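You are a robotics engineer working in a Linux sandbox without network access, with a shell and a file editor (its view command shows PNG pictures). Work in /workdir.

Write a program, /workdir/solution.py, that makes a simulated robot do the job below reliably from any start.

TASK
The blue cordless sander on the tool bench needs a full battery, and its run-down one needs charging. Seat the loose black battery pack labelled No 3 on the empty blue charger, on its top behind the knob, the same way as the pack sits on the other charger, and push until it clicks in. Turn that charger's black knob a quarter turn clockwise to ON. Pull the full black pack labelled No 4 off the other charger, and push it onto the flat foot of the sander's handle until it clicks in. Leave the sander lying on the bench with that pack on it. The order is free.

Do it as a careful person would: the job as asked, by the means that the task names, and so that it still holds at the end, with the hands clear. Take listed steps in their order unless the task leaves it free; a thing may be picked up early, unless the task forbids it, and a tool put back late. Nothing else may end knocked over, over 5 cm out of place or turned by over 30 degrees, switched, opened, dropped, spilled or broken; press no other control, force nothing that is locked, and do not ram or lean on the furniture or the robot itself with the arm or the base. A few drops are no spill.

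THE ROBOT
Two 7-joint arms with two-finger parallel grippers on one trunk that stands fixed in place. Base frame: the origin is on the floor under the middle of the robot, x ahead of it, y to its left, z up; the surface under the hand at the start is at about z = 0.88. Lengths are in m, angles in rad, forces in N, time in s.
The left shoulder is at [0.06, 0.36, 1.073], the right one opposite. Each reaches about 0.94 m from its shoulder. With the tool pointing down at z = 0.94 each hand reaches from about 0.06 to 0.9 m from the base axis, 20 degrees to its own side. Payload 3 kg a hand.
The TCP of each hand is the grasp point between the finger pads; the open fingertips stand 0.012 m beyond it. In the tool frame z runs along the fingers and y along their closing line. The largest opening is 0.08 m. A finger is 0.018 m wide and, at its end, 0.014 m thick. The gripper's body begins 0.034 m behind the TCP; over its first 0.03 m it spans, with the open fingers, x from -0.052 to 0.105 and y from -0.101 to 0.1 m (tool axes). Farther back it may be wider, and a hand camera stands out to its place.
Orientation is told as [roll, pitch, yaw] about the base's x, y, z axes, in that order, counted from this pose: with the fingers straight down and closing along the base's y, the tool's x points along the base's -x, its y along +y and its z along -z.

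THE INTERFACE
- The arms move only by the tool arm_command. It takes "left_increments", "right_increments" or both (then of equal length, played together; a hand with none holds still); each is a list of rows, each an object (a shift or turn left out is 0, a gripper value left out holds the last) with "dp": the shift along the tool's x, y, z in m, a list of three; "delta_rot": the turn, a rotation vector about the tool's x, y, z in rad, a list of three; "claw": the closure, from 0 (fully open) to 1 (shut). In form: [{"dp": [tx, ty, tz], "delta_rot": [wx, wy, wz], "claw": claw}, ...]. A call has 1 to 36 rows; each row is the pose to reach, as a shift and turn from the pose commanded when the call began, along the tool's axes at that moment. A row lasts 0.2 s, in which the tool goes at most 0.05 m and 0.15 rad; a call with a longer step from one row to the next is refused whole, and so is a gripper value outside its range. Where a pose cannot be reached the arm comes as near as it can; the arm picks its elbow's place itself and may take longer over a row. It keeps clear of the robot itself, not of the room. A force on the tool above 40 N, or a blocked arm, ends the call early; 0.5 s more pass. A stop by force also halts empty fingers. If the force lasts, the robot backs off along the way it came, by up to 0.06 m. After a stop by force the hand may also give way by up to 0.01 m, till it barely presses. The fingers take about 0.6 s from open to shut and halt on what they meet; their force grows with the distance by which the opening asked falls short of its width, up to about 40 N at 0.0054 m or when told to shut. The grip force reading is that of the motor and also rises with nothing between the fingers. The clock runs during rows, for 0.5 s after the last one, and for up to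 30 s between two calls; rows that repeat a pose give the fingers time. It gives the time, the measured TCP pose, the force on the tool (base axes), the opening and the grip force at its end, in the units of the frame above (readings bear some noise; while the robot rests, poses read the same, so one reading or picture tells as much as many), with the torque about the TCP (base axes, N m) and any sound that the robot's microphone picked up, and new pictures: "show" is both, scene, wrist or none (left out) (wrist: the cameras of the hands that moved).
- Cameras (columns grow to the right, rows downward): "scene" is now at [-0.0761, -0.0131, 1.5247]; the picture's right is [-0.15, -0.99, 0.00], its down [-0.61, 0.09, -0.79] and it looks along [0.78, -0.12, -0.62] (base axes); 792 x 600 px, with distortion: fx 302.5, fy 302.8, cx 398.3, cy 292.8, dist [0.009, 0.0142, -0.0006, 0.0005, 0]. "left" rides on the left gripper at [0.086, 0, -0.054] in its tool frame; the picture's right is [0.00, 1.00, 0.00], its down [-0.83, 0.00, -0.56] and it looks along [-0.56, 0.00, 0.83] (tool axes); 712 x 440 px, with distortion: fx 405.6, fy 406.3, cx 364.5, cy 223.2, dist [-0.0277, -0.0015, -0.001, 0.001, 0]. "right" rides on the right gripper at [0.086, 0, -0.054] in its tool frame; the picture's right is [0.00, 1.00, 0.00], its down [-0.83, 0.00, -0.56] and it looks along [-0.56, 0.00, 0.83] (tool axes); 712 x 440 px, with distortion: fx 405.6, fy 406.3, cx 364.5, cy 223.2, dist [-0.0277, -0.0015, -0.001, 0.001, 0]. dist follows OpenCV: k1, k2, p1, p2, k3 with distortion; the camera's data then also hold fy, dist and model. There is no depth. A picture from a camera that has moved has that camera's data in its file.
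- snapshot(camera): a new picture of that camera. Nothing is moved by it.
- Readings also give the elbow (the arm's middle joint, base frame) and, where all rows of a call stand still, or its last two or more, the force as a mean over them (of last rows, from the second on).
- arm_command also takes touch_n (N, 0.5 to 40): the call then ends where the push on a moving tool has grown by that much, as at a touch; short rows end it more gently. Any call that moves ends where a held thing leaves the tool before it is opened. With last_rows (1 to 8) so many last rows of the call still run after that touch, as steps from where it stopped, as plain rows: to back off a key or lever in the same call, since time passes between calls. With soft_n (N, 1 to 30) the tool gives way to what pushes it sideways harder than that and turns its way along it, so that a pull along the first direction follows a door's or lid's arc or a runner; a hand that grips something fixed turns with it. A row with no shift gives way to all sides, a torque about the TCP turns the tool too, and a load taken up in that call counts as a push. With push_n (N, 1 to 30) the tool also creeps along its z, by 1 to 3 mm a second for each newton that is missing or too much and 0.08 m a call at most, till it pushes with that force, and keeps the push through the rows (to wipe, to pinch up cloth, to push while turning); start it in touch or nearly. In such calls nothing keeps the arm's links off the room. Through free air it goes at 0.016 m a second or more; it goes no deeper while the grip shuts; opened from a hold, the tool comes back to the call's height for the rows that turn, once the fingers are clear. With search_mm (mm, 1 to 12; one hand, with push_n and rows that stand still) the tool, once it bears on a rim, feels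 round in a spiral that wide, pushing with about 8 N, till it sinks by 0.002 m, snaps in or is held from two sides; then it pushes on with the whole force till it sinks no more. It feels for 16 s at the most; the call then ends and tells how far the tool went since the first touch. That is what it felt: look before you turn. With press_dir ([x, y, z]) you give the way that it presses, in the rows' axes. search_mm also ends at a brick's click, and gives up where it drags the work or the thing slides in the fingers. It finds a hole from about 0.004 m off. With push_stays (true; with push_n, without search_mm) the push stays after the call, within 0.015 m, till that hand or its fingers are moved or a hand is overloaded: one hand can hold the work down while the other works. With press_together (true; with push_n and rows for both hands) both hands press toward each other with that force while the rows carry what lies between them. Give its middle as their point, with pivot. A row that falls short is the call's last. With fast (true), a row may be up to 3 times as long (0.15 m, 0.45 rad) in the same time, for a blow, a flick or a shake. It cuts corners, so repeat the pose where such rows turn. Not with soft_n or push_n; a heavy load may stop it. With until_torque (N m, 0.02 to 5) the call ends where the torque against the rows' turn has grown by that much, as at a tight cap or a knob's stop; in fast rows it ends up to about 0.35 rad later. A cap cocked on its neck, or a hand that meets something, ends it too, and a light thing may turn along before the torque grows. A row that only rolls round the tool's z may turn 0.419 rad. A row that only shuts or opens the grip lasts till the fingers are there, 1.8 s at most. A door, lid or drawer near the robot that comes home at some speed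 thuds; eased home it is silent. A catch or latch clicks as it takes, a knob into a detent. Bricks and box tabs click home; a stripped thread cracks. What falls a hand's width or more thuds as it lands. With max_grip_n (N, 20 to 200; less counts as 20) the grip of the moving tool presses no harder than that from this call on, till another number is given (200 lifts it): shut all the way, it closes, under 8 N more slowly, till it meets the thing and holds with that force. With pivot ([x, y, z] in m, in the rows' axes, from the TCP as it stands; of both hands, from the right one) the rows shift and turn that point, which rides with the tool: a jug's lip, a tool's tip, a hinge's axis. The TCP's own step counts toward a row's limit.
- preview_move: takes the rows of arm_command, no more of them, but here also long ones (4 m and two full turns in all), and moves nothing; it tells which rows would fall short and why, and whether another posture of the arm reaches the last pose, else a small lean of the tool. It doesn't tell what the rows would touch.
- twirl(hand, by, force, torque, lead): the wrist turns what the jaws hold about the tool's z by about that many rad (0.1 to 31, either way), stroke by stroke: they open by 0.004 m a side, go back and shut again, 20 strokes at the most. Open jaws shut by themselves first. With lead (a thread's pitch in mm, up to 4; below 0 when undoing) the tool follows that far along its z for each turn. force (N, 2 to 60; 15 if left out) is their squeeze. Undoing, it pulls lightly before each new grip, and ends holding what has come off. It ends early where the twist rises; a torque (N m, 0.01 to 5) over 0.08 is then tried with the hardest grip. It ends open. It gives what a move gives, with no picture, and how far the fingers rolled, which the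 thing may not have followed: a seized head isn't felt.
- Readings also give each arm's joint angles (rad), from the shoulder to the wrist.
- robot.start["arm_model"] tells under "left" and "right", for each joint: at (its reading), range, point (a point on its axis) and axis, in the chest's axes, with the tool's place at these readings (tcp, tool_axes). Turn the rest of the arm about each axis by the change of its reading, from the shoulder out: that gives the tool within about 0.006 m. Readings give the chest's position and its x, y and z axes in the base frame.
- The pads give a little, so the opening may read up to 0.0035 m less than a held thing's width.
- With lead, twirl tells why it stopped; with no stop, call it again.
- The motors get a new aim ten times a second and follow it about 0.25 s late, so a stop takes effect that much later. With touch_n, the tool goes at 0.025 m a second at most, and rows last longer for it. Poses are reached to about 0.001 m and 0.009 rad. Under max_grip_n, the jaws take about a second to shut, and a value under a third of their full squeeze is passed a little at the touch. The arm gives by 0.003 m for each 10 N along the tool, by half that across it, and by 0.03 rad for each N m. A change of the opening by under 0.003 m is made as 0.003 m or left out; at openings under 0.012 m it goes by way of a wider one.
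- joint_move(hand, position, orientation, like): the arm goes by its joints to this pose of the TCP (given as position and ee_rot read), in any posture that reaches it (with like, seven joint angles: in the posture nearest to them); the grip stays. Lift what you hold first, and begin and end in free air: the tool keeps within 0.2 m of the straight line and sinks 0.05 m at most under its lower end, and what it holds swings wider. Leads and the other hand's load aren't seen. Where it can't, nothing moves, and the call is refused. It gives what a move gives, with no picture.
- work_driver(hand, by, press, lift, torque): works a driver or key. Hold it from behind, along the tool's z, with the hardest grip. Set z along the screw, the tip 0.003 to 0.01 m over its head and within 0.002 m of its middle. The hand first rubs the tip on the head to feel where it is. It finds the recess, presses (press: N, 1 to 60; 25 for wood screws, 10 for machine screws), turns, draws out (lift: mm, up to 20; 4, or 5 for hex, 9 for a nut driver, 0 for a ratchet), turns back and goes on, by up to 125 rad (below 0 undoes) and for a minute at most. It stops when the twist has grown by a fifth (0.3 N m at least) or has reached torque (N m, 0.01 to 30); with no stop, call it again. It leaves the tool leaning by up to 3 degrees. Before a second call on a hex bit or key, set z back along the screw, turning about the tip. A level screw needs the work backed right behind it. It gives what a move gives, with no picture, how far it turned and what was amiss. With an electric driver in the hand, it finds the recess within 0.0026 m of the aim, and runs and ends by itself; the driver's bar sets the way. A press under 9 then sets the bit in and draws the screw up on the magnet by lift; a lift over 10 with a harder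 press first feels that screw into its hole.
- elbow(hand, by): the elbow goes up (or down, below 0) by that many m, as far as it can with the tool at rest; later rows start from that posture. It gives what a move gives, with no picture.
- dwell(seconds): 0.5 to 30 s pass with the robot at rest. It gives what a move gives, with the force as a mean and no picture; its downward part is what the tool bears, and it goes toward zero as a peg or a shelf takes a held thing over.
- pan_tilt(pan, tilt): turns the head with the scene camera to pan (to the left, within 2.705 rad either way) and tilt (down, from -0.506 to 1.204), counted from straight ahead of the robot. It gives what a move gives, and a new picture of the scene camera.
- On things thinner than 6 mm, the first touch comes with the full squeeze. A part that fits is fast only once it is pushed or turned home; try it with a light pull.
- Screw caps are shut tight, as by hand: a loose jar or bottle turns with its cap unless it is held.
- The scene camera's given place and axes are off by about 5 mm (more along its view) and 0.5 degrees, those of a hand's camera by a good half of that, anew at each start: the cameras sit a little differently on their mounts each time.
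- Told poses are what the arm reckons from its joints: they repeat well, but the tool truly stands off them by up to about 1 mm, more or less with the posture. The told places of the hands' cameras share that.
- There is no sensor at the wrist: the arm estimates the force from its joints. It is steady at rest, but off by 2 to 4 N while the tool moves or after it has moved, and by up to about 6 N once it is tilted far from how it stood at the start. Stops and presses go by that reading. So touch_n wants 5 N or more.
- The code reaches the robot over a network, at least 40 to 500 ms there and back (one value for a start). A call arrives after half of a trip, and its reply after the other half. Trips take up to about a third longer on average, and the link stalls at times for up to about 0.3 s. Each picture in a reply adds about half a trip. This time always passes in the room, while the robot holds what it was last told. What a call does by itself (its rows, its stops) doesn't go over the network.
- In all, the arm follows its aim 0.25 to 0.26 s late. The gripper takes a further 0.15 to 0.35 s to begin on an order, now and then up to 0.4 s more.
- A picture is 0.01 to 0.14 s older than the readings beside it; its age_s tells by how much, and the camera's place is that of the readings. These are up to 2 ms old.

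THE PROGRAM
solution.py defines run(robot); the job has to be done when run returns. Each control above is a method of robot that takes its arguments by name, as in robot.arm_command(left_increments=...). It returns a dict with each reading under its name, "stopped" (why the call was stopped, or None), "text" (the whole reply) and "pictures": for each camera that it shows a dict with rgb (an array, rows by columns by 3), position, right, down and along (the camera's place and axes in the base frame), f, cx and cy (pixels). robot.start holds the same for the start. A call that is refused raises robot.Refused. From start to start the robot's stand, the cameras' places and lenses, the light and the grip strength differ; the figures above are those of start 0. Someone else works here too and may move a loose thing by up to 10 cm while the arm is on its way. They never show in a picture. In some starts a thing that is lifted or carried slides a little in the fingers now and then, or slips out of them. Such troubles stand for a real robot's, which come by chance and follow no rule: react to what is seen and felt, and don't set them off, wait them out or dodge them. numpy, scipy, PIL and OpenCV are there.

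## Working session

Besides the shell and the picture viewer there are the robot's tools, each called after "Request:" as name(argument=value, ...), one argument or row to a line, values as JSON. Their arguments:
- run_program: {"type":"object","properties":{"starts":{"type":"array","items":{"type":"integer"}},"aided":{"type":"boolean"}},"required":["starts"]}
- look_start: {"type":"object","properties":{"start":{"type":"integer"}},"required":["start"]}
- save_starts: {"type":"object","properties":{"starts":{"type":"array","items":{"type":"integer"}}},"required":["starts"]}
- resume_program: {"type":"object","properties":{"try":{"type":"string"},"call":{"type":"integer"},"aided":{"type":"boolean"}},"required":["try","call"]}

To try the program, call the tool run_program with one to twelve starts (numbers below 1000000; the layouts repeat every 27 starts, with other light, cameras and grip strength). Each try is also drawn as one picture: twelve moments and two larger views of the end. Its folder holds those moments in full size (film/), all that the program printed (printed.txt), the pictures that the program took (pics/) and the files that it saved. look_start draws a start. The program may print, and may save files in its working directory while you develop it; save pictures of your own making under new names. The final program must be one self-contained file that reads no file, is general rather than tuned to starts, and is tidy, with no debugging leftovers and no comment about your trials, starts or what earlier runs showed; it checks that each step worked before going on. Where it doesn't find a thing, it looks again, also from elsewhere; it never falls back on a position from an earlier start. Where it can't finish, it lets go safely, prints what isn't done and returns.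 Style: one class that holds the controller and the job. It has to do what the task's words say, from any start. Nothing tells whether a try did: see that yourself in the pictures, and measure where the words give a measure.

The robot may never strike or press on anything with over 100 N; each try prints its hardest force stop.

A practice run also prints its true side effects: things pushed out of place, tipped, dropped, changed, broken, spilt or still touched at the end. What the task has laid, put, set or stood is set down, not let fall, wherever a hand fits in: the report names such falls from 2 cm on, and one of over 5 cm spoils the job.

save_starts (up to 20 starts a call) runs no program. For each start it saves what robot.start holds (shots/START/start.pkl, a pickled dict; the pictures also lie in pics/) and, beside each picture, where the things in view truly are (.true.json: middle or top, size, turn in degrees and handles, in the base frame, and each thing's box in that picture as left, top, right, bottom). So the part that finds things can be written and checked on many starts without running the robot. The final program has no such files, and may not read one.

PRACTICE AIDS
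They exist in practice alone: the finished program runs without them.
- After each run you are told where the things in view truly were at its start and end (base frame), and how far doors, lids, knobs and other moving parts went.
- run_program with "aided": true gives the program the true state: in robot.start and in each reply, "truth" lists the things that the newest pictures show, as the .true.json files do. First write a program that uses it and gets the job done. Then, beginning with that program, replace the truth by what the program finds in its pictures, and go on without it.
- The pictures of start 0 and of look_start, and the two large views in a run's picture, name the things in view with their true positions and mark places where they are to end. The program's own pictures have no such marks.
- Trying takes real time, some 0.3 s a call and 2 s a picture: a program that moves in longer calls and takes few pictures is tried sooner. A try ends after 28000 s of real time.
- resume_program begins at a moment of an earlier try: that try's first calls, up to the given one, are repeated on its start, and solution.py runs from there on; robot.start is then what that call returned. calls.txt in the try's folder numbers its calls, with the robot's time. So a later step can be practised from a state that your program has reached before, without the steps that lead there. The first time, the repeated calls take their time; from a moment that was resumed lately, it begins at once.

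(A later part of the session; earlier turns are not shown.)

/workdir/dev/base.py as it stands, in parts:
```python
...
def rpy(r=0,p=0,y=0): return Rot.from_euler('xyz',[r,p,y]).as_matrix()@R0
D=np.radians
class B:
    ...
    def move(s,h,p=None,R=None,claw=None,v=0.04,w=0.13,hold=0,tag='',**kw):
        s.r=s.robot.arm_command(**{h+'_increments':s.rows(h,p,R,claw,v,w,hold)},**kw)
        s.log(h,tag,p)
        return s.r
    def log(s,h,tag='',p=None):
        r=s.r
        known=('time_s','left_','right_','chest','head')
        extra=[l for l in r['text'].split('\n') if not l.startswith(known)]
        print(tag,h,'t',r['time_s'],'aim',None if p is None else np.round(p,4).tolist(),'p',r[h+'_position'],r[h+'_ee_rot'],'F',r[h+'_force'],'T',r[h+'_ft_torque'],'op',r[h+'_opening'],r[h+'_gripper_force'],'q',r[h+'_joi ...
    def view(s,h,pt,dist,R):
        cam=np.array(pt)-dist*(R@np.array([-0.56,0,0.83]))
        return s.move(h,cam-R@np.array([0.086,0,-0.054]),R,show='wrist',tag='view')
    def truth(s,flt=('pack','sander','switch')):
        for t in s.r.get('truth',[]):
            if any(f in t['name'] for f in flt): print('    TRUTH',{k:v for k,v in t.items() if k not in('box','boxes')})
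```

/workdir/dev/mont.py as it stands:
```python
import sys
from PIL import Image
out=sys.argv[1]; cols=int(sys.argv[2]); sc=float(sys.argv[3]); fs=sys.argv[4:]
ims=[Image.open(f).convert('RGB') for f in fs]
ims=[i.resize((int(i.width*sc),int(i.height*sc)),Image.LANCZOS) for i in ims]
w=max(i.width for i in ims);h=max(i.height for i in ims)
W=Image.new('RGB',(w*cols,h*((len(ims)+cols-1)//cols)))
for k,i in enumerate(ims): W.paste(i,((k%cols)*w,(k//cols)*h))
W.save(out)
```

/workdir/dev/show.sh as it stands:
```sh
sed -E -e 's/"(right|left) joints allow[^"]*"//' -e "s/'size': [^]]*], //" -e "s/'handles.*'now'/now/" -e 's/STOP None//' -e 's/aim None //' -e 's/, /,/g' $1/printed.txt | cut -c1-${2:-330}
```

Request:
resume_program(
  try="003_start0",
  call=24,
  aided=true,
)

```text
start 0: the program ran to its end; ended at 142 s after 42 calls; force stops 0; side effects: none; picture: runs/004_start0/film.png
truly, at the start (base frame, m): right battery charger middle [0.75, -0.03, 1.055], turned -90.0 degrees; right battery charger switch middle [0.54, -0.065, 0.945], turned to 0.0 degrees (shut 0.0, open 90.0); left battery charger middle [0.75, 0.23, 1.055], turned -90.0 degrees; cordless sander middle [0.528, -0.39, 0.916], turned -90.0 degrees
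truly, at the end (base frame, m): right battery charger middle [0.75, -0.03, 1.055], turned -90.0 degrees; right battery charger switch middle [0.54, -0.065, 0.945], turned to 90.0 degrees (shut 0.0, open 90.0); left battery charger middle [0.75, 0.23, 1.055], turned -90.0 degrees; cordless sander middle [0.528, -0.39, 0.916], turned -90.0 degrees; battery pack middle [0.37, -0.151, 0.916], turned -180.0 degrees; battery pack middle [0.63, -0.03, 0.96], turned -90.0 degrees; cordless sander trigger middle [0.522, -0.411, 0.916], slid to -0.0 (shut 0.0, open 0.006); drivers drawer middle [0.524, 0.0, 0.751], slid to 0.0 (shut 0.0, open 0.337)
truly, parts that move: right battery charger switch turns from 0 (shut) to 90 (open) degrees: 0 at the start, 0 to 90 on the way, 90 at the end; cordless sander trigger slides from 0 (shut) to 6 (open) mm: -0 at the start, -0 to -0 on the way, -0 at the end; drivers drawer slides from 0 (shut) to 337 (open) mm: 0 at the start, 0 to 0 on the way, 0 at the end; left battery charger switch turns from 0 (shut) to 90 (open) degrees: 90 at the start, 90 to 90 on the way, 90 at the end; spanners drawer slides from 0 (shut) to 337 (open) mm: 0 at the start, 0 to 0 on the way, 0 at the end
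t': 90, 'foot_top_z': [0.919, 1.03]}
    TRUTH {'name': 'battery pack', 'centre': [0.63, -0.03, 0.96], 'size': [0.11, 0.072, 0.06], 'yaw': -90.0, 'tilt': 0, 'foot_top_z': [0.93, 0.99]}
turned left t 134.3 aim [0.403, -0.15, 0.954] p [0.4029, -0.1506, 0.953] [0.005, 0.779, -0.002] F [-1.6, 2.2, -5.7] T [-0.26, -0.4, 0.07] op 0.0596 40.3 q [-1.719, -0.908, 2.206, 1.375, 1.051, 1.943, 0.429] STOP None ["left joints allow a turn about the tool's z of: [4.189, -1.571]"]
    TRUTH {'name': 'battery pack', 'centre': [0.37, -0.15, 0.939], 'size': [0.11, 0.072, 0.06], 'yaw': 180.0, 'tilt': 91, 'foot_top_z': [0.902, 0.975]}
    TRUTH {'name': 'battery pack', 'centre': [0.63, -0.03, 0.96], 'size': [0.11, 0.072, 0.06], 'yaw': -90.0, 'tilt': 0, 'foot_top_z': [0.93, 0.99]}
down left t 136.8 aim [0.403, -0.15, 0.925] p [0.4032, -0.1505, 0.9304] [0.002, 0.789, 0.005] F [1.2, 0.6, -3.7] T [0.04, -0.24, 0.06] op 0.0596 39.5 q [-1.726, -0.939, 2.218, 1.384, 1.075, 1.922, 0.412] STOP stopped in row 6 (left hand): the force on the tool changed by as much as was asked; the commanded pose now lies on the row's line, as far along as the tool got ["left joints allow a turn about the tool's z of: [4.189, -1.745]", "stopped in row 6 (left hand): the force on the tool changed by as much as was asked; the commanded pose now lies on the row's line, as far along as the tool got"]
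open left t 138.2 aim None p [0.4031, -0.1496, 0.9307] [0.0, 0.789, 0.003] F [0.3, -0.2, 0.8] T [0.07, -0.17, -0.06] op 0.0797 0.0 q [-1.724, -0.937, 2.217, 1.388, 1.073, 1.922, 0.41] STOP None ["left joints allow a turn about the tool's z of: [4.189, -1.745]"]
out left t 139.9 aim [0.4525, -0.15, 0.9785] p [0.4514, -0.1502, 0.9778] [0.003, 0.787, 0.005] F [-0.9, 1.9, -1.1] T [-0.08, 0.05, -0.06] op 0.0797 0.1 q [-1.892, -0.99, 2.229, 1.119, 1.087, 2.063, 0.485] STOP None ["left joints allow a turn about the tool's z of: [4.189, -1.571]"]
    TRUTH {'name': 'battery pack', 'centre': [0.37, -0.151, 0.916], 'size': [0.11, 0.072, 0.06], 'yaw': -180.0, 'tilt': 90, 'foot_top_z': [0.88, 0.952]}
    TRUTH {'name': 'battery pack', 'centre': [0.63, -0.03, 0.96], 'size': [0.11, 0.072, 0.06], 'yaw': -90.0, 'tilt': 0, 'foot_top_z': [0.93, 0.99]}
 left t 141.5 aim [0.4525, -0.15, 1.0585] p [0.4532, -0.1501, 1.0591] [0.003, 0.783, -0.003] F [-0.1, -1.0, -1.2] T [0.06, -0.06, -0.22] op 0.0797 0.1 q [-1.95, -0.939, 2.215, 0.969, 1.101, 2.196, 0.583] STOP None ["left joints allow a turn about the tool's z of: [4.363, -1.396]"]
```

```bash
cd /workdir; sh dev/show.sh runs/004_start0 600 | sed -E -e 's/ q \[[^]]*\]//' -e 's/STOP.*\[,/[/' | grep -av "0.63,-0.03,0.96" | grep -aE '^(grip|turn|pull|lift|down|    TRUTH)' | cut -c1-250; P=runs/004_start0/pics; ls $P | grep png | tr '\n' ' '; python3 dev/mont.py /tmp/m.jpg 4 0.5 $(ls $P/*_right.png | tail -3) $(ls $P/*_left.png | tail -13)
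```

```text
grip right t 52.3 p [0.5402,-0.0654,0.9609] [0.0,0.003,0.786] F [-0.5,-0.8,-0.7] T [-0.23,-0.3,-0.17] op 0.0111 40.1  []
turn right t 57.7 p [0.5401,-0.065,0.9609] [0.002,0.005,-0.787] F [-1.5,-0.4,-0.5] T [0.11,-0.2,0.57] op 0.0111 39.8 ['heard: click','stopped in row 21 (right hand): the torque grew by the amount asked; the commanded pose is now the measured one']
    TRUTH {'name': 'right battery charger switch','centre': [0.54,-0.065,0.945],now: 90.0,'shut_open': [0.0,90.0]}
    TRUTH {'name': 'right battery charger switch','centre': [0.54,-0.065,0.945],now: 90.0,'shut_open': [0.0,90.0]}
grip left t 72.5 p [0.6297,0.23,0.9654] [-0.007,0.002,-1.569] F [-3.2,-0.5,1.8] T [0.37,-1.74,0.37] op 0.072 39.7  []
pull left t 74.0 p [0.6297,0.23,0.9654] [-0.007,0.003,-1.569] F [2.2,-0.9,-1.0] T [0.04,1.22,-0.08] op 0.072 39.8  []
pull left t 75.5 p [0.6297,0.23,0.9656] [-0.002,0.003,-1.571] F [2.1,-1.9,-11.7] T [0.47,0.37,0.27] op 0.072 40.0  []
pull left t 77.0 p [0.6297,0.23,0.9659] [-0.002,0.003,-1.571] F [-0.3,-2.2,-17.5] T [0.37,0.89,0.0] op 0.072 39.5  []
pull left t 78.4 p [0.6304,0.2302,0.9763] [-0.003,0.0,-1.569] F [0.7,0.4,-5.3] T [0.12,0.08,-0.06] op 0.072 40.1  [,'heard: pop']
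down left t 87.7 aim [0.38,0.1,0.91] p [0.3802,0.1001,0.9156] [-0.002,0.002,-3.14] F [-0.2,0.2,-2.1] T [0.05,-0.01,0.07] op 0.072 39.9 ["stopped in row 5 (left hand): the force on the tool changed by as much as was asked; the commanded pose now lies 
    TRUTH {'name': 'battery pack','centre': [0.38,0.1,0.91],'yaw': -180.0,'tilt': 0,'foot_top_z': [0.88,0.939]}
grip left t 103.7 p [0.4124,0.1006,0.9169] [0.005,0.78,0.005] F [1.1,0.0,0.5] T [-0.08,-0.06,-0.01] op 0.072 40.1  []
lift left t 106.0 aim [0.412,0.1,0.987] p [0.4121,0.0994,0.9864] [-0.003,0.784,-0.007] F [0.5,0.0,-5.1] T [-0.04,-0.3,-0.15] op 0.072 40.2  []
    TRUTH {'name': 'battery pack','centre': [0.38,0.099,0.98],'yaw': 180.0,'tilt': 0,'foot_top_z': [0.949,1.01]}
turned left t 111.6 aim [0.38,0.007,0.992] p [0.3804,0.0069,0.9919] [-0.012,-0.785,-1.557] F [-0.3,-0.7,-3.5] T [0.17,0.13,-0.05] op 0.072 40.1  []
    TRUTH {'name': 'battery pack','centre': [0.38,0.0,0.96],'yaw': 155.0,'tilt': 90,'foot_top_z': [0.904,1.015]}
down left t 114.2 aim [0.38,0.007,0.963] p [0.3802,0.0064,0.9671] [0.002,-0.787,-1.578] F [-0.9,-0.9,-0.7] T [0.27,0.05,-0.01] op 0.072 39.9 ["stopped in row 6 (left hand): the force on the tool changed by as much as was asked; the commanded pose now
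    TRUTH {'name': 'battery pack','centre': [0.38,0.0,0.935],'yaw': -90.0,'tilt': 90,'foot_top_z': [0.88,0.99]}
grip left t 127.9 p [0.366,0.0003,0.9683] [-0.004,-0.784,0.007] F [-2.9,0.4,1.4] T [0.35,-0.03,-0.01] op 0.0596 39.9  []
lift left t 129.7 aim [0.367,0.0,1.008] p [0.3676,0.0005,1.0079] [-0.005,-0.78,0.007] F [0.0,0.0,-6.4] T [0.39,0.24,0.03] op 0.0596 40.2  []
    TRUTH {'name': 'battery pack','centre': [0.382,0.0,0.974],'yaw': -176.0,'tilt': 90,'foot_top_z': [0.919,1.03]}
turned left t 134.3 aim [0.403,-0.15,0.954] p [0.4029,-0.1506,0.953] [0.005,0.779,-0.002] F [-1.6,2.2,-5.7] T [-0.26,-0.4,0.07] op 0.0596 40.3  []
    TRUTH {'name': 'battery pack','centre': [0.37,-0.15,0.939],'yaw': 180.0,'tilt': 91,'foot_top_z': [0.902,0.975]}
down left t 136.8 aim [0.403,-0.15,0.925] p [0.4032,-0.1505,0.9304] [0.002,0.789,0.005] F [1.2,0.6,-3.7] T [0.04,-0.24,0.06] op 0.0596 39.5 ["stopped in row 6 (left hand): the force on the tool changed by as much as was asked; the commanded pose now 
    TRUTH {'name': 'battery pack','centre': [0.37,-0.151,0.916],'yaw': -180.0,'tilt': 90,'foot_top_z': [0.88,0.952]}
031_right.png 031_scene.png 033_right.png 034_right.png 035_right.png 038_right.png 051_left.png 058_left.png 058_scene.png 062_left.png 063_left.png 066_left.png 067_left.png 067_scene.png 070_left.png 074_left.png 075_left.png 078_left.png 079_left.png 079_scene.png 082_left.png 
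```

View /tmp/m.jpg

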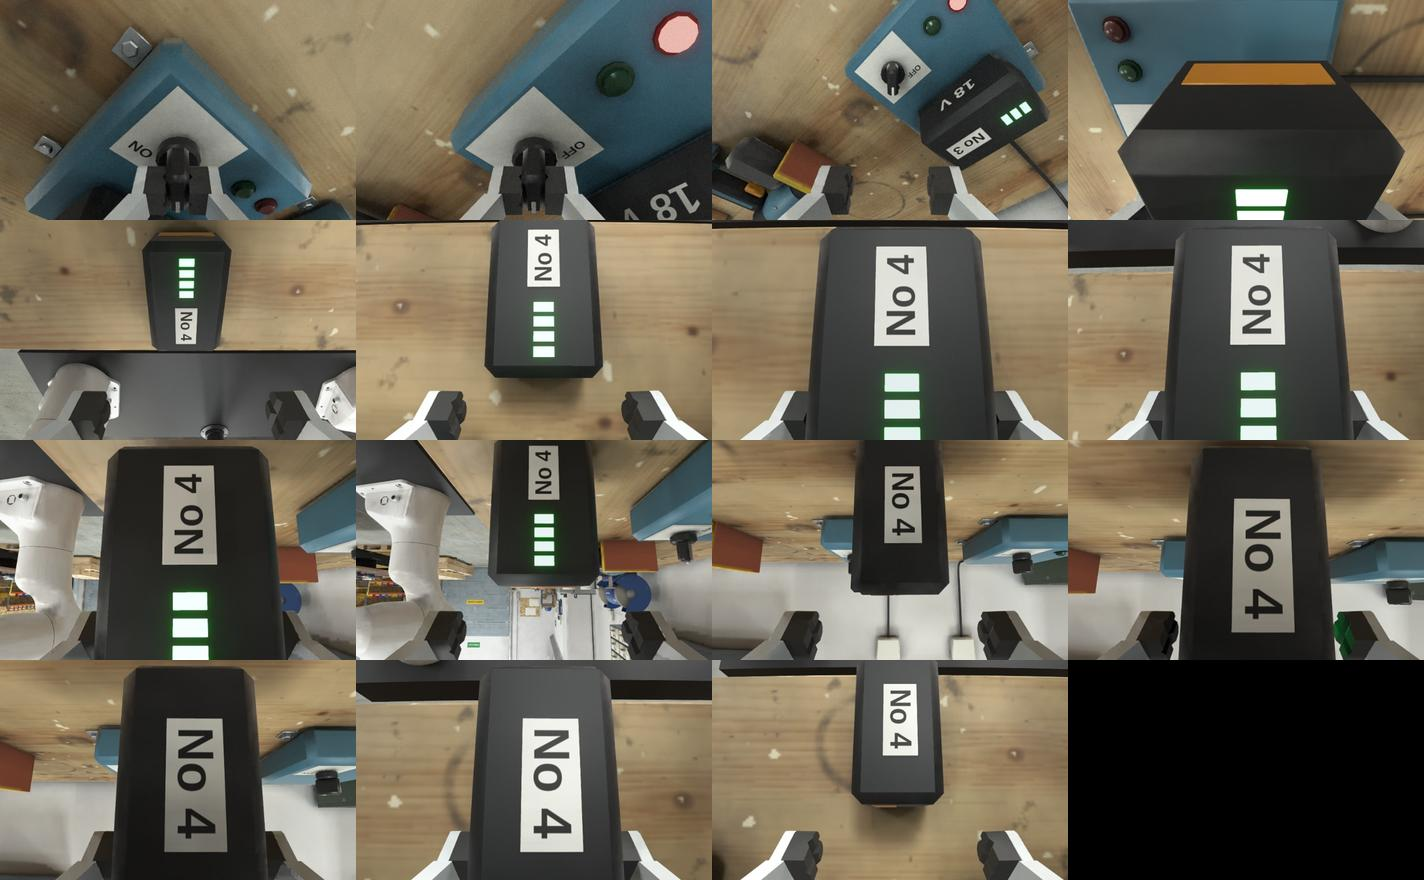

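```bash
cd /workdir
cat > dev/e4.py <<'E'
def run(robot):
    b=B(robot)
    b.move('left',[0.4,0.15,1.15],rpy(0,0,D(-60)))
    h='right'; R=rpy(0,0,D(179.9))
    b.move(h,[0.476,-0.442,1.1],rpy(0,0,D(90)))
    b.move(h,[0.476,-0.442,1.02],R,claw=0.2,show='wrist')
    b.move(h,[0.476,-0.442,0.98],R,v=0.02)
    b.move(h,[0.476,-0.442,0.923],R,v=0.01,show='wrist')
    b.move(h,claw=1,tag='grip',show='wrist'); b.truth(['sander'])
    b.move(h,[0.476,-0.442,0.928],R,v=0.002,hold=2,tag='lift',show='wrist'); b.truth(['sander'])
    b.move(h,[0.42,-0.38,0.928],rpy(0,0,D(135)),v=0.01,w=0.06,hold=2,tag='drag',show='both'); b.truth(['sander'])
    b.move(h,[0.37,-0.29,0.928],rpy(0,0,D(90)),v=0.01,w=0.06,hold=2,tag='drag',show='both'); b.truth(['sander'])
    b.move(h,[0.37,-0.25,0.928],rpy(0,0,D(90)),v=0.01,w=0.06,hold=2,tag='drag',show='both'); b.truth(['sander'])
    b.move(h,[0.37,-0.25,0.923],rpy(0,0,D(90)),v=0.01,w=0.06,hold=2,tag='drag',show='both'); b.truth(['sander'])
    b.view('left',[0.37,-0.17,0.95],0.2,rpy(0,D(-10),D(-90))); b.truth(['sander','pack'])
E
cat dev/base.py dev/e4.py > solution.py; tail -2 runs/004_start0/calls.txt
```

```text
65 139.9 s arm_command
66 141.5 s arm_command
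```

Request:
resume_program(
  try="004_start0",
  call=66,
  aided=true,
)

```text
start 0: the program ran to its end; ended at 175 s after 12 calls; force stops 0; side effects: orbital was pushed out of place; orbital is still touched; picture: runs/005_start0/film.png
truly, at the start (base frame, m): right battery charger middle [0.75, -0.03, 1.055], turned -90.0 degrees; right battery charger switch middle [0.54, -0.065, 0.945], turned to 0.0 degrees (shut 0.0, open 90.0); left battery charger middle [0.75, 0.23, 1.055], turned -90.0 degrees; cordless sander middle [0.528, -0.39, 0.916], turned -90.0 degrees
truly, at the end (base frame, m): right battery charger middle [0.75, -0.03, 1.055], turned -90.0 degrees; left battery charger middle [0.75, 0.23, 1.055], turned -90.0 degrees; cordless sander middle [0.422, -0.305, 0.916], turned -180.0 degrees; cordless sander trigger middle [0.401, -0.299, 0.916], slid to -0.0 (shut 0.0, open 0.006); battery pack middle [0.37, -0.151, 0.916], turned -180.0 degrees; spanners drawer middle [0.524, -0.5, 0.751], slid to 0.0 (shut 0.0, open 0.337); drivers drawer middle [0.524, 0.0, 0.751], slid to 0.0 (shut 0.0, open 0.337)
truly, parts that move: right battery charger switch turns from 0 (shut) to 90 (open) degrees: 0 at the start, 0 to 90 on the way, 90 at the end; left battery charger switch turns from 0 (shut) to 90 (open) degrees: 90 at the start, 90 to 90 on the way, 90 at the end; drivers drawer slides from 0 (shut) to 337 (open) mm: 0 at the start, 0 to 0 on the way, 0 at the end; cordless sander trigger slides from 0 (shut) to 6 (open) mm: -0 at the start, -0 to -0 on the way, -0 at the end; spanners drawer slides from 0 (shut) to 337 (open) mm: 0 at the start, 0 to 0 on the way, 0 at the end
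entre': [0.4, -0.338, 0.916], 'handles': [[0.407, -0.339, 0.916]], 'moves': 'slides', 'axis': [-1.0, 0.0, 0.0], 'now': -0.0, 'shut_open': [0.0, 0.006]}
drag right t 169.9 aim [0.37, -0.25, 0.928] p [0.3707, -0.2502, 0.9281] [0.0, -0.002, 1.574] F [-1.8, -0.5, -5.4] T [-0.26, -0.01, -0.3] op 0.0399 39.5 q [0.937, -0.513, -0.705, 2.902, -0.508, 0.71, -0.878] STOP None ["right joints allow a turn about the tool's z of: [4.014, -3.142]"]
    TRUTH {'name': 'cordless sander', 'centre': [0.422, -0.305, 0.916], 'size': [0.212, 0.072, 0.224], 'yaw': -180.0, 'tilt': 90, 'foot_top_z': [0.88, 0.952], 'handles': [[0.37, -0.263, 0.916]]}
    TRUTH {'name': 'cordless sander trigger', 'centre': [0.401, -0.299, 0.916], 'handles': [[0.408, -0.3, 0.916]], 'moves': 'slides', 'axis': [-1.0, 0.0, 0.0], 'now': -0.0, 'shut_open': [0.0, 0.006]}
drag right t 171.6 aim [0.37, -0.25, 0.923] p [0.3702, -0.2502, 0.9279] [-0.001, -0.004, 1.581] F [-1.5, -2.8, 9.9] T [0.07, 0.97, 0.03] op 0.04 40.3 q [0.935, -0.515, -0.707, 2.906, -0.51, 0.705, -0.883] STOP None ["right joints allow a turn about the tool's z of: [4.014, -3.142]"]
    TRUTH {'name': 'cordless sander', 'centre': [0.422, -0.305, 0.916], 'size': [0.212, 0.072, 0.224], 'yaw': -179.0, 'tilt': 90, 'foot_top_z': [0.88, 0.952], 'handles': [[0.37, -0.263, 0.916]]}
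    TRUTH {'name': 'cordless sander trigger', 'centre': [0.401, -0.299, 0.916], 'handles': [[0.408, -0.299, 0.916]], 'moves': 'slides', 'axis': [-1.0, -0.01, 0.0], 'now': -0.0, 'shut_open': [0.0, 0.006]}
view left t 174.4 aim [0.37, -0.1249, 1.0558] p [0.3693, -0.1247, 1.0561] [0.002, -0.168, -1.576] F [0.8, -1.0, 1.5] T [0.2, 0.03, 0.01] op 0.0797 0.1 q [-0.745, -0.255, 1.665, 2.096, 0.443, 0.929, -0.888] STOP None ["left joints allow a turn about the tool's z of: [1.047, -1.047]"]
    TRUTH {'name': 'cordless sander', 'centre': [0.422, -0.305, 0.916], 'size': [0.212, 0.072, 0.224], 'yaw': -179.0, 'tilt': 90, 'foot_top_z': [0.88, 0.952], 'handles': [[0.37, -0.263, 0.916]]}
    TRUTH {'name': 'cordless sander trigger', 'centre': [0.401, -0.299, 0.916], 'handles': [[0.408, -0.299, 0.916]], 'moves': 'slides', 'axis': [-1.0, -0.01, 0.0], 'now': -0.0, 'shut_open': [0.0, 0.006]}
    TRUTH {'name': 'battery pack', 'centre': [0.37, -0.151, 0.916], 'size': [0.11, 0.072, 0.06], 'yaw': -180.0, 'tilt': 90, 'foot_top_z': [0.88, 0.952]}
    TRUTH {'name': 'battery pack', 'centre': [0.63, -0.03, 0.96], 'size': [0.11, 0.072, 0.06], 'yaw': -90.0, 'tilt': 0, 'foot_top_z': [0.93, 0.99]}
```

```bash
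cd /workdir; sh dev/show.sh runs/005_start0 600 | grep -av -e "0.63,-0.03,0.96" -e trigger | cut -c1-250 | head -14; P=runs/005_start0/pics; python3 dev/mont.py /tmp/m.jpg 3 0.66 $(ls $P/*_right.png | tail -8 | head -3) $(ls $P/*_left.png | tail -1) $(ls $P/*_scene.png | tail -1) $(ls runs/005_start0/film/* | tail -1); ls runs/005_start0/film
```

```text
 left t 144.3 aim [0.4,0.15,1.15] p [0.3986,0.1506,1.1488] [-0.004,-0.007,-1.049] F [0.3,0.7,-1.3] T [0.09,-0.02,-0.12] op 0.0797 0.0 q [-0.367,-0.721,0.723,2.353,0.468,1.391,-0.92]  []
 right t 147.8 aim [0.476,-0.442,1.1] p [0.4759,-0.4416,1.1] [0.0,-0.004,1.578] F [-0.6,0.2,0.1] T [-0.01,0.0,0.17] op 0.0799 0.2 q [0.702,-0.579,-0.784,2.389,-0.421,1.216,-1.417]  []
 right t 151.2 aim [0.476,-0.442,1.02] p [0.4767,-0.4423,1.0204] [0.0,-0.002,3.135] F [-0.9,0.3,0.0] T [-0.16,-0.13,0.11] op 0.064 0.1 q [1.03,-0.756,-1.14,2.485,-0.747,1.159,-2.754]  []
 right t 152.8 aim [0.476,-0.442,0.98] p [0.4758,-0.4421,0.98] [0.002,0.003,3.138] F [0.2,0.6,0.6] T [-0.15,0.02,-0.08] op 0.064 0.0 q [1.063,-0.71,-1.237,2.539,-0.798,1.04,-2.742]  []
 right t 154.9 aim [0.476,-0.442,0.923] p [0.4756,-0.442,0.9231] [0.002,0.002,3.138] F [0.5,0.4,0.4] T [-0.2,0.16,0.1] op 0.064 0.1 q [1.183,-0.623,-1.436,2.576,-0.86,0.871,-2.719]  []
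grip right t 157.0 p [0.4756,-0.442,0.9232] [0.002,0.002,3.138] F [0.7,0.1,0.4] T [0.05,0.13,0.25] op 0.04 40.1 q [1.182,-0.625,-1.436,2.578,-0.862,0.869,-2.719]  []
    TRUTH {'name': 'cordless sander','centre': [0.528,-0.39,0.916],'yaw': -90.0,'tilt': 90,'foot_top_z': [0.88,0.952],'handles': [[0.485,-0.442,0.916]]}
lift right t 159.0 aim [0.476,-0.442,0.928] p [0.4758,-0.4421,0.9252] [0.004,-0.005,3.139] F [0.6,-1.1,-6.3] T [-0.16,0.08,-0.04] op 0.04 39.5 q [1.182,-0.623,-1.429,2.573,-0.853,0.883,-2.723]  []
    TRUTH {'name': 'cordless sander','centre': [0.528,-0.39,0.917],'yaw': -90.0,'tilt': 90,'foot_top_z': [0.88,0.955],'handles': [[0.485,-0.442,0.918]]}
drag right t 163.2 aim [0.42,-0.38,0.928] p [0.4204,-0.3803,0.9303] [-0.005,-0.007,2.36] F [0.7,-0.2,-7.6] T [0.08,0.12,0.2] op 0.04 40.3 q [0.918,-0.586,-1.086,2.78,-0.728,0.81,-1.895]  []
    TRUTH {'name': 'cordless sander','centre': [0.495,-0.381,0.92],'yaw': -135.0,'tilt': 88,'foot_top_z': [0.879,0.96],'handles': [[0.428,-0.388,0.921]]}
drag right t 167.5 aim [0.37,-0.29,0.928] p [0.3695,-0.2894,0.9281] [-0.002,0.007,1.567] F [-0.4,0.7,-6.6] T [0.19,0.17,0.13] op 0.0399 39.5 q [0.826,-0.567,-0.724,2.932,-0.567,0.74,-0.942]  []
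    TRUTH {'name': 'cordless sander','centre': [0.421,-0.345,0.916],'yaw': 180.0,'tilt': 90,'foot_top_z': [0.88,0.952],'handles': [[0.369,-0.302,0.916]]}
drag right t 169.9 aim [0.37,-0.25,0.928] p [0.3707,-0.2502,0.9281] [0.0,-0.002,1.574] F [-1.8,-0.5,-5.4] T [-0.26,-0.01,-0.3] op 0.0399 39.5 q [0.937,-0.513,-0.705,2.902,-0.508,0.71,-0.878]  []
00_42s.png
01_58s.png
02_71s.png
03_77s.png
04_89s.png
05_102s.png
06_119s.png
07_134s.png
08_151s.png
09_163s.png
10_170s.png
11_175s.png
```

View /tmp/m.jpg

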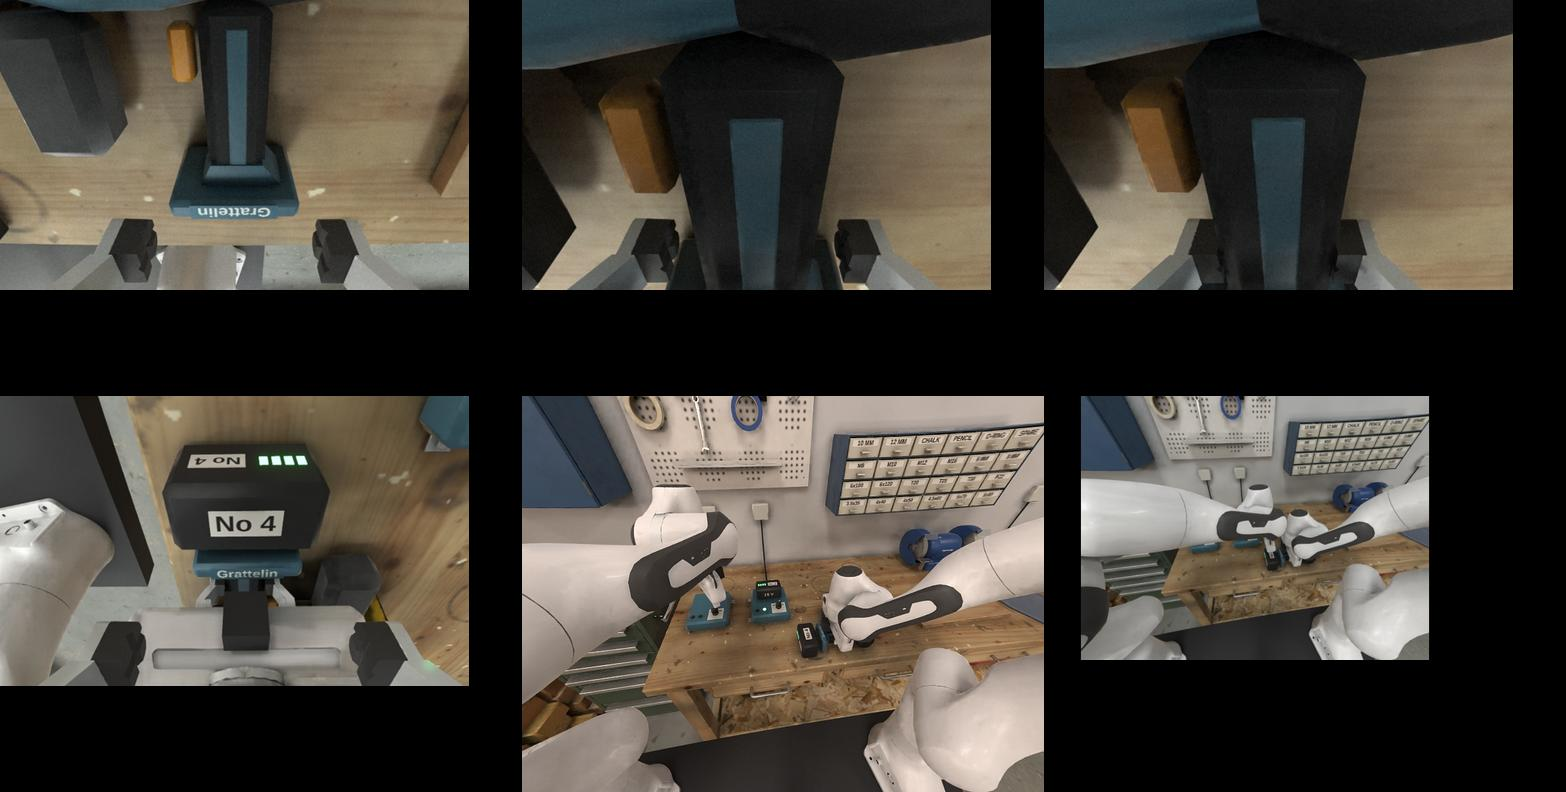

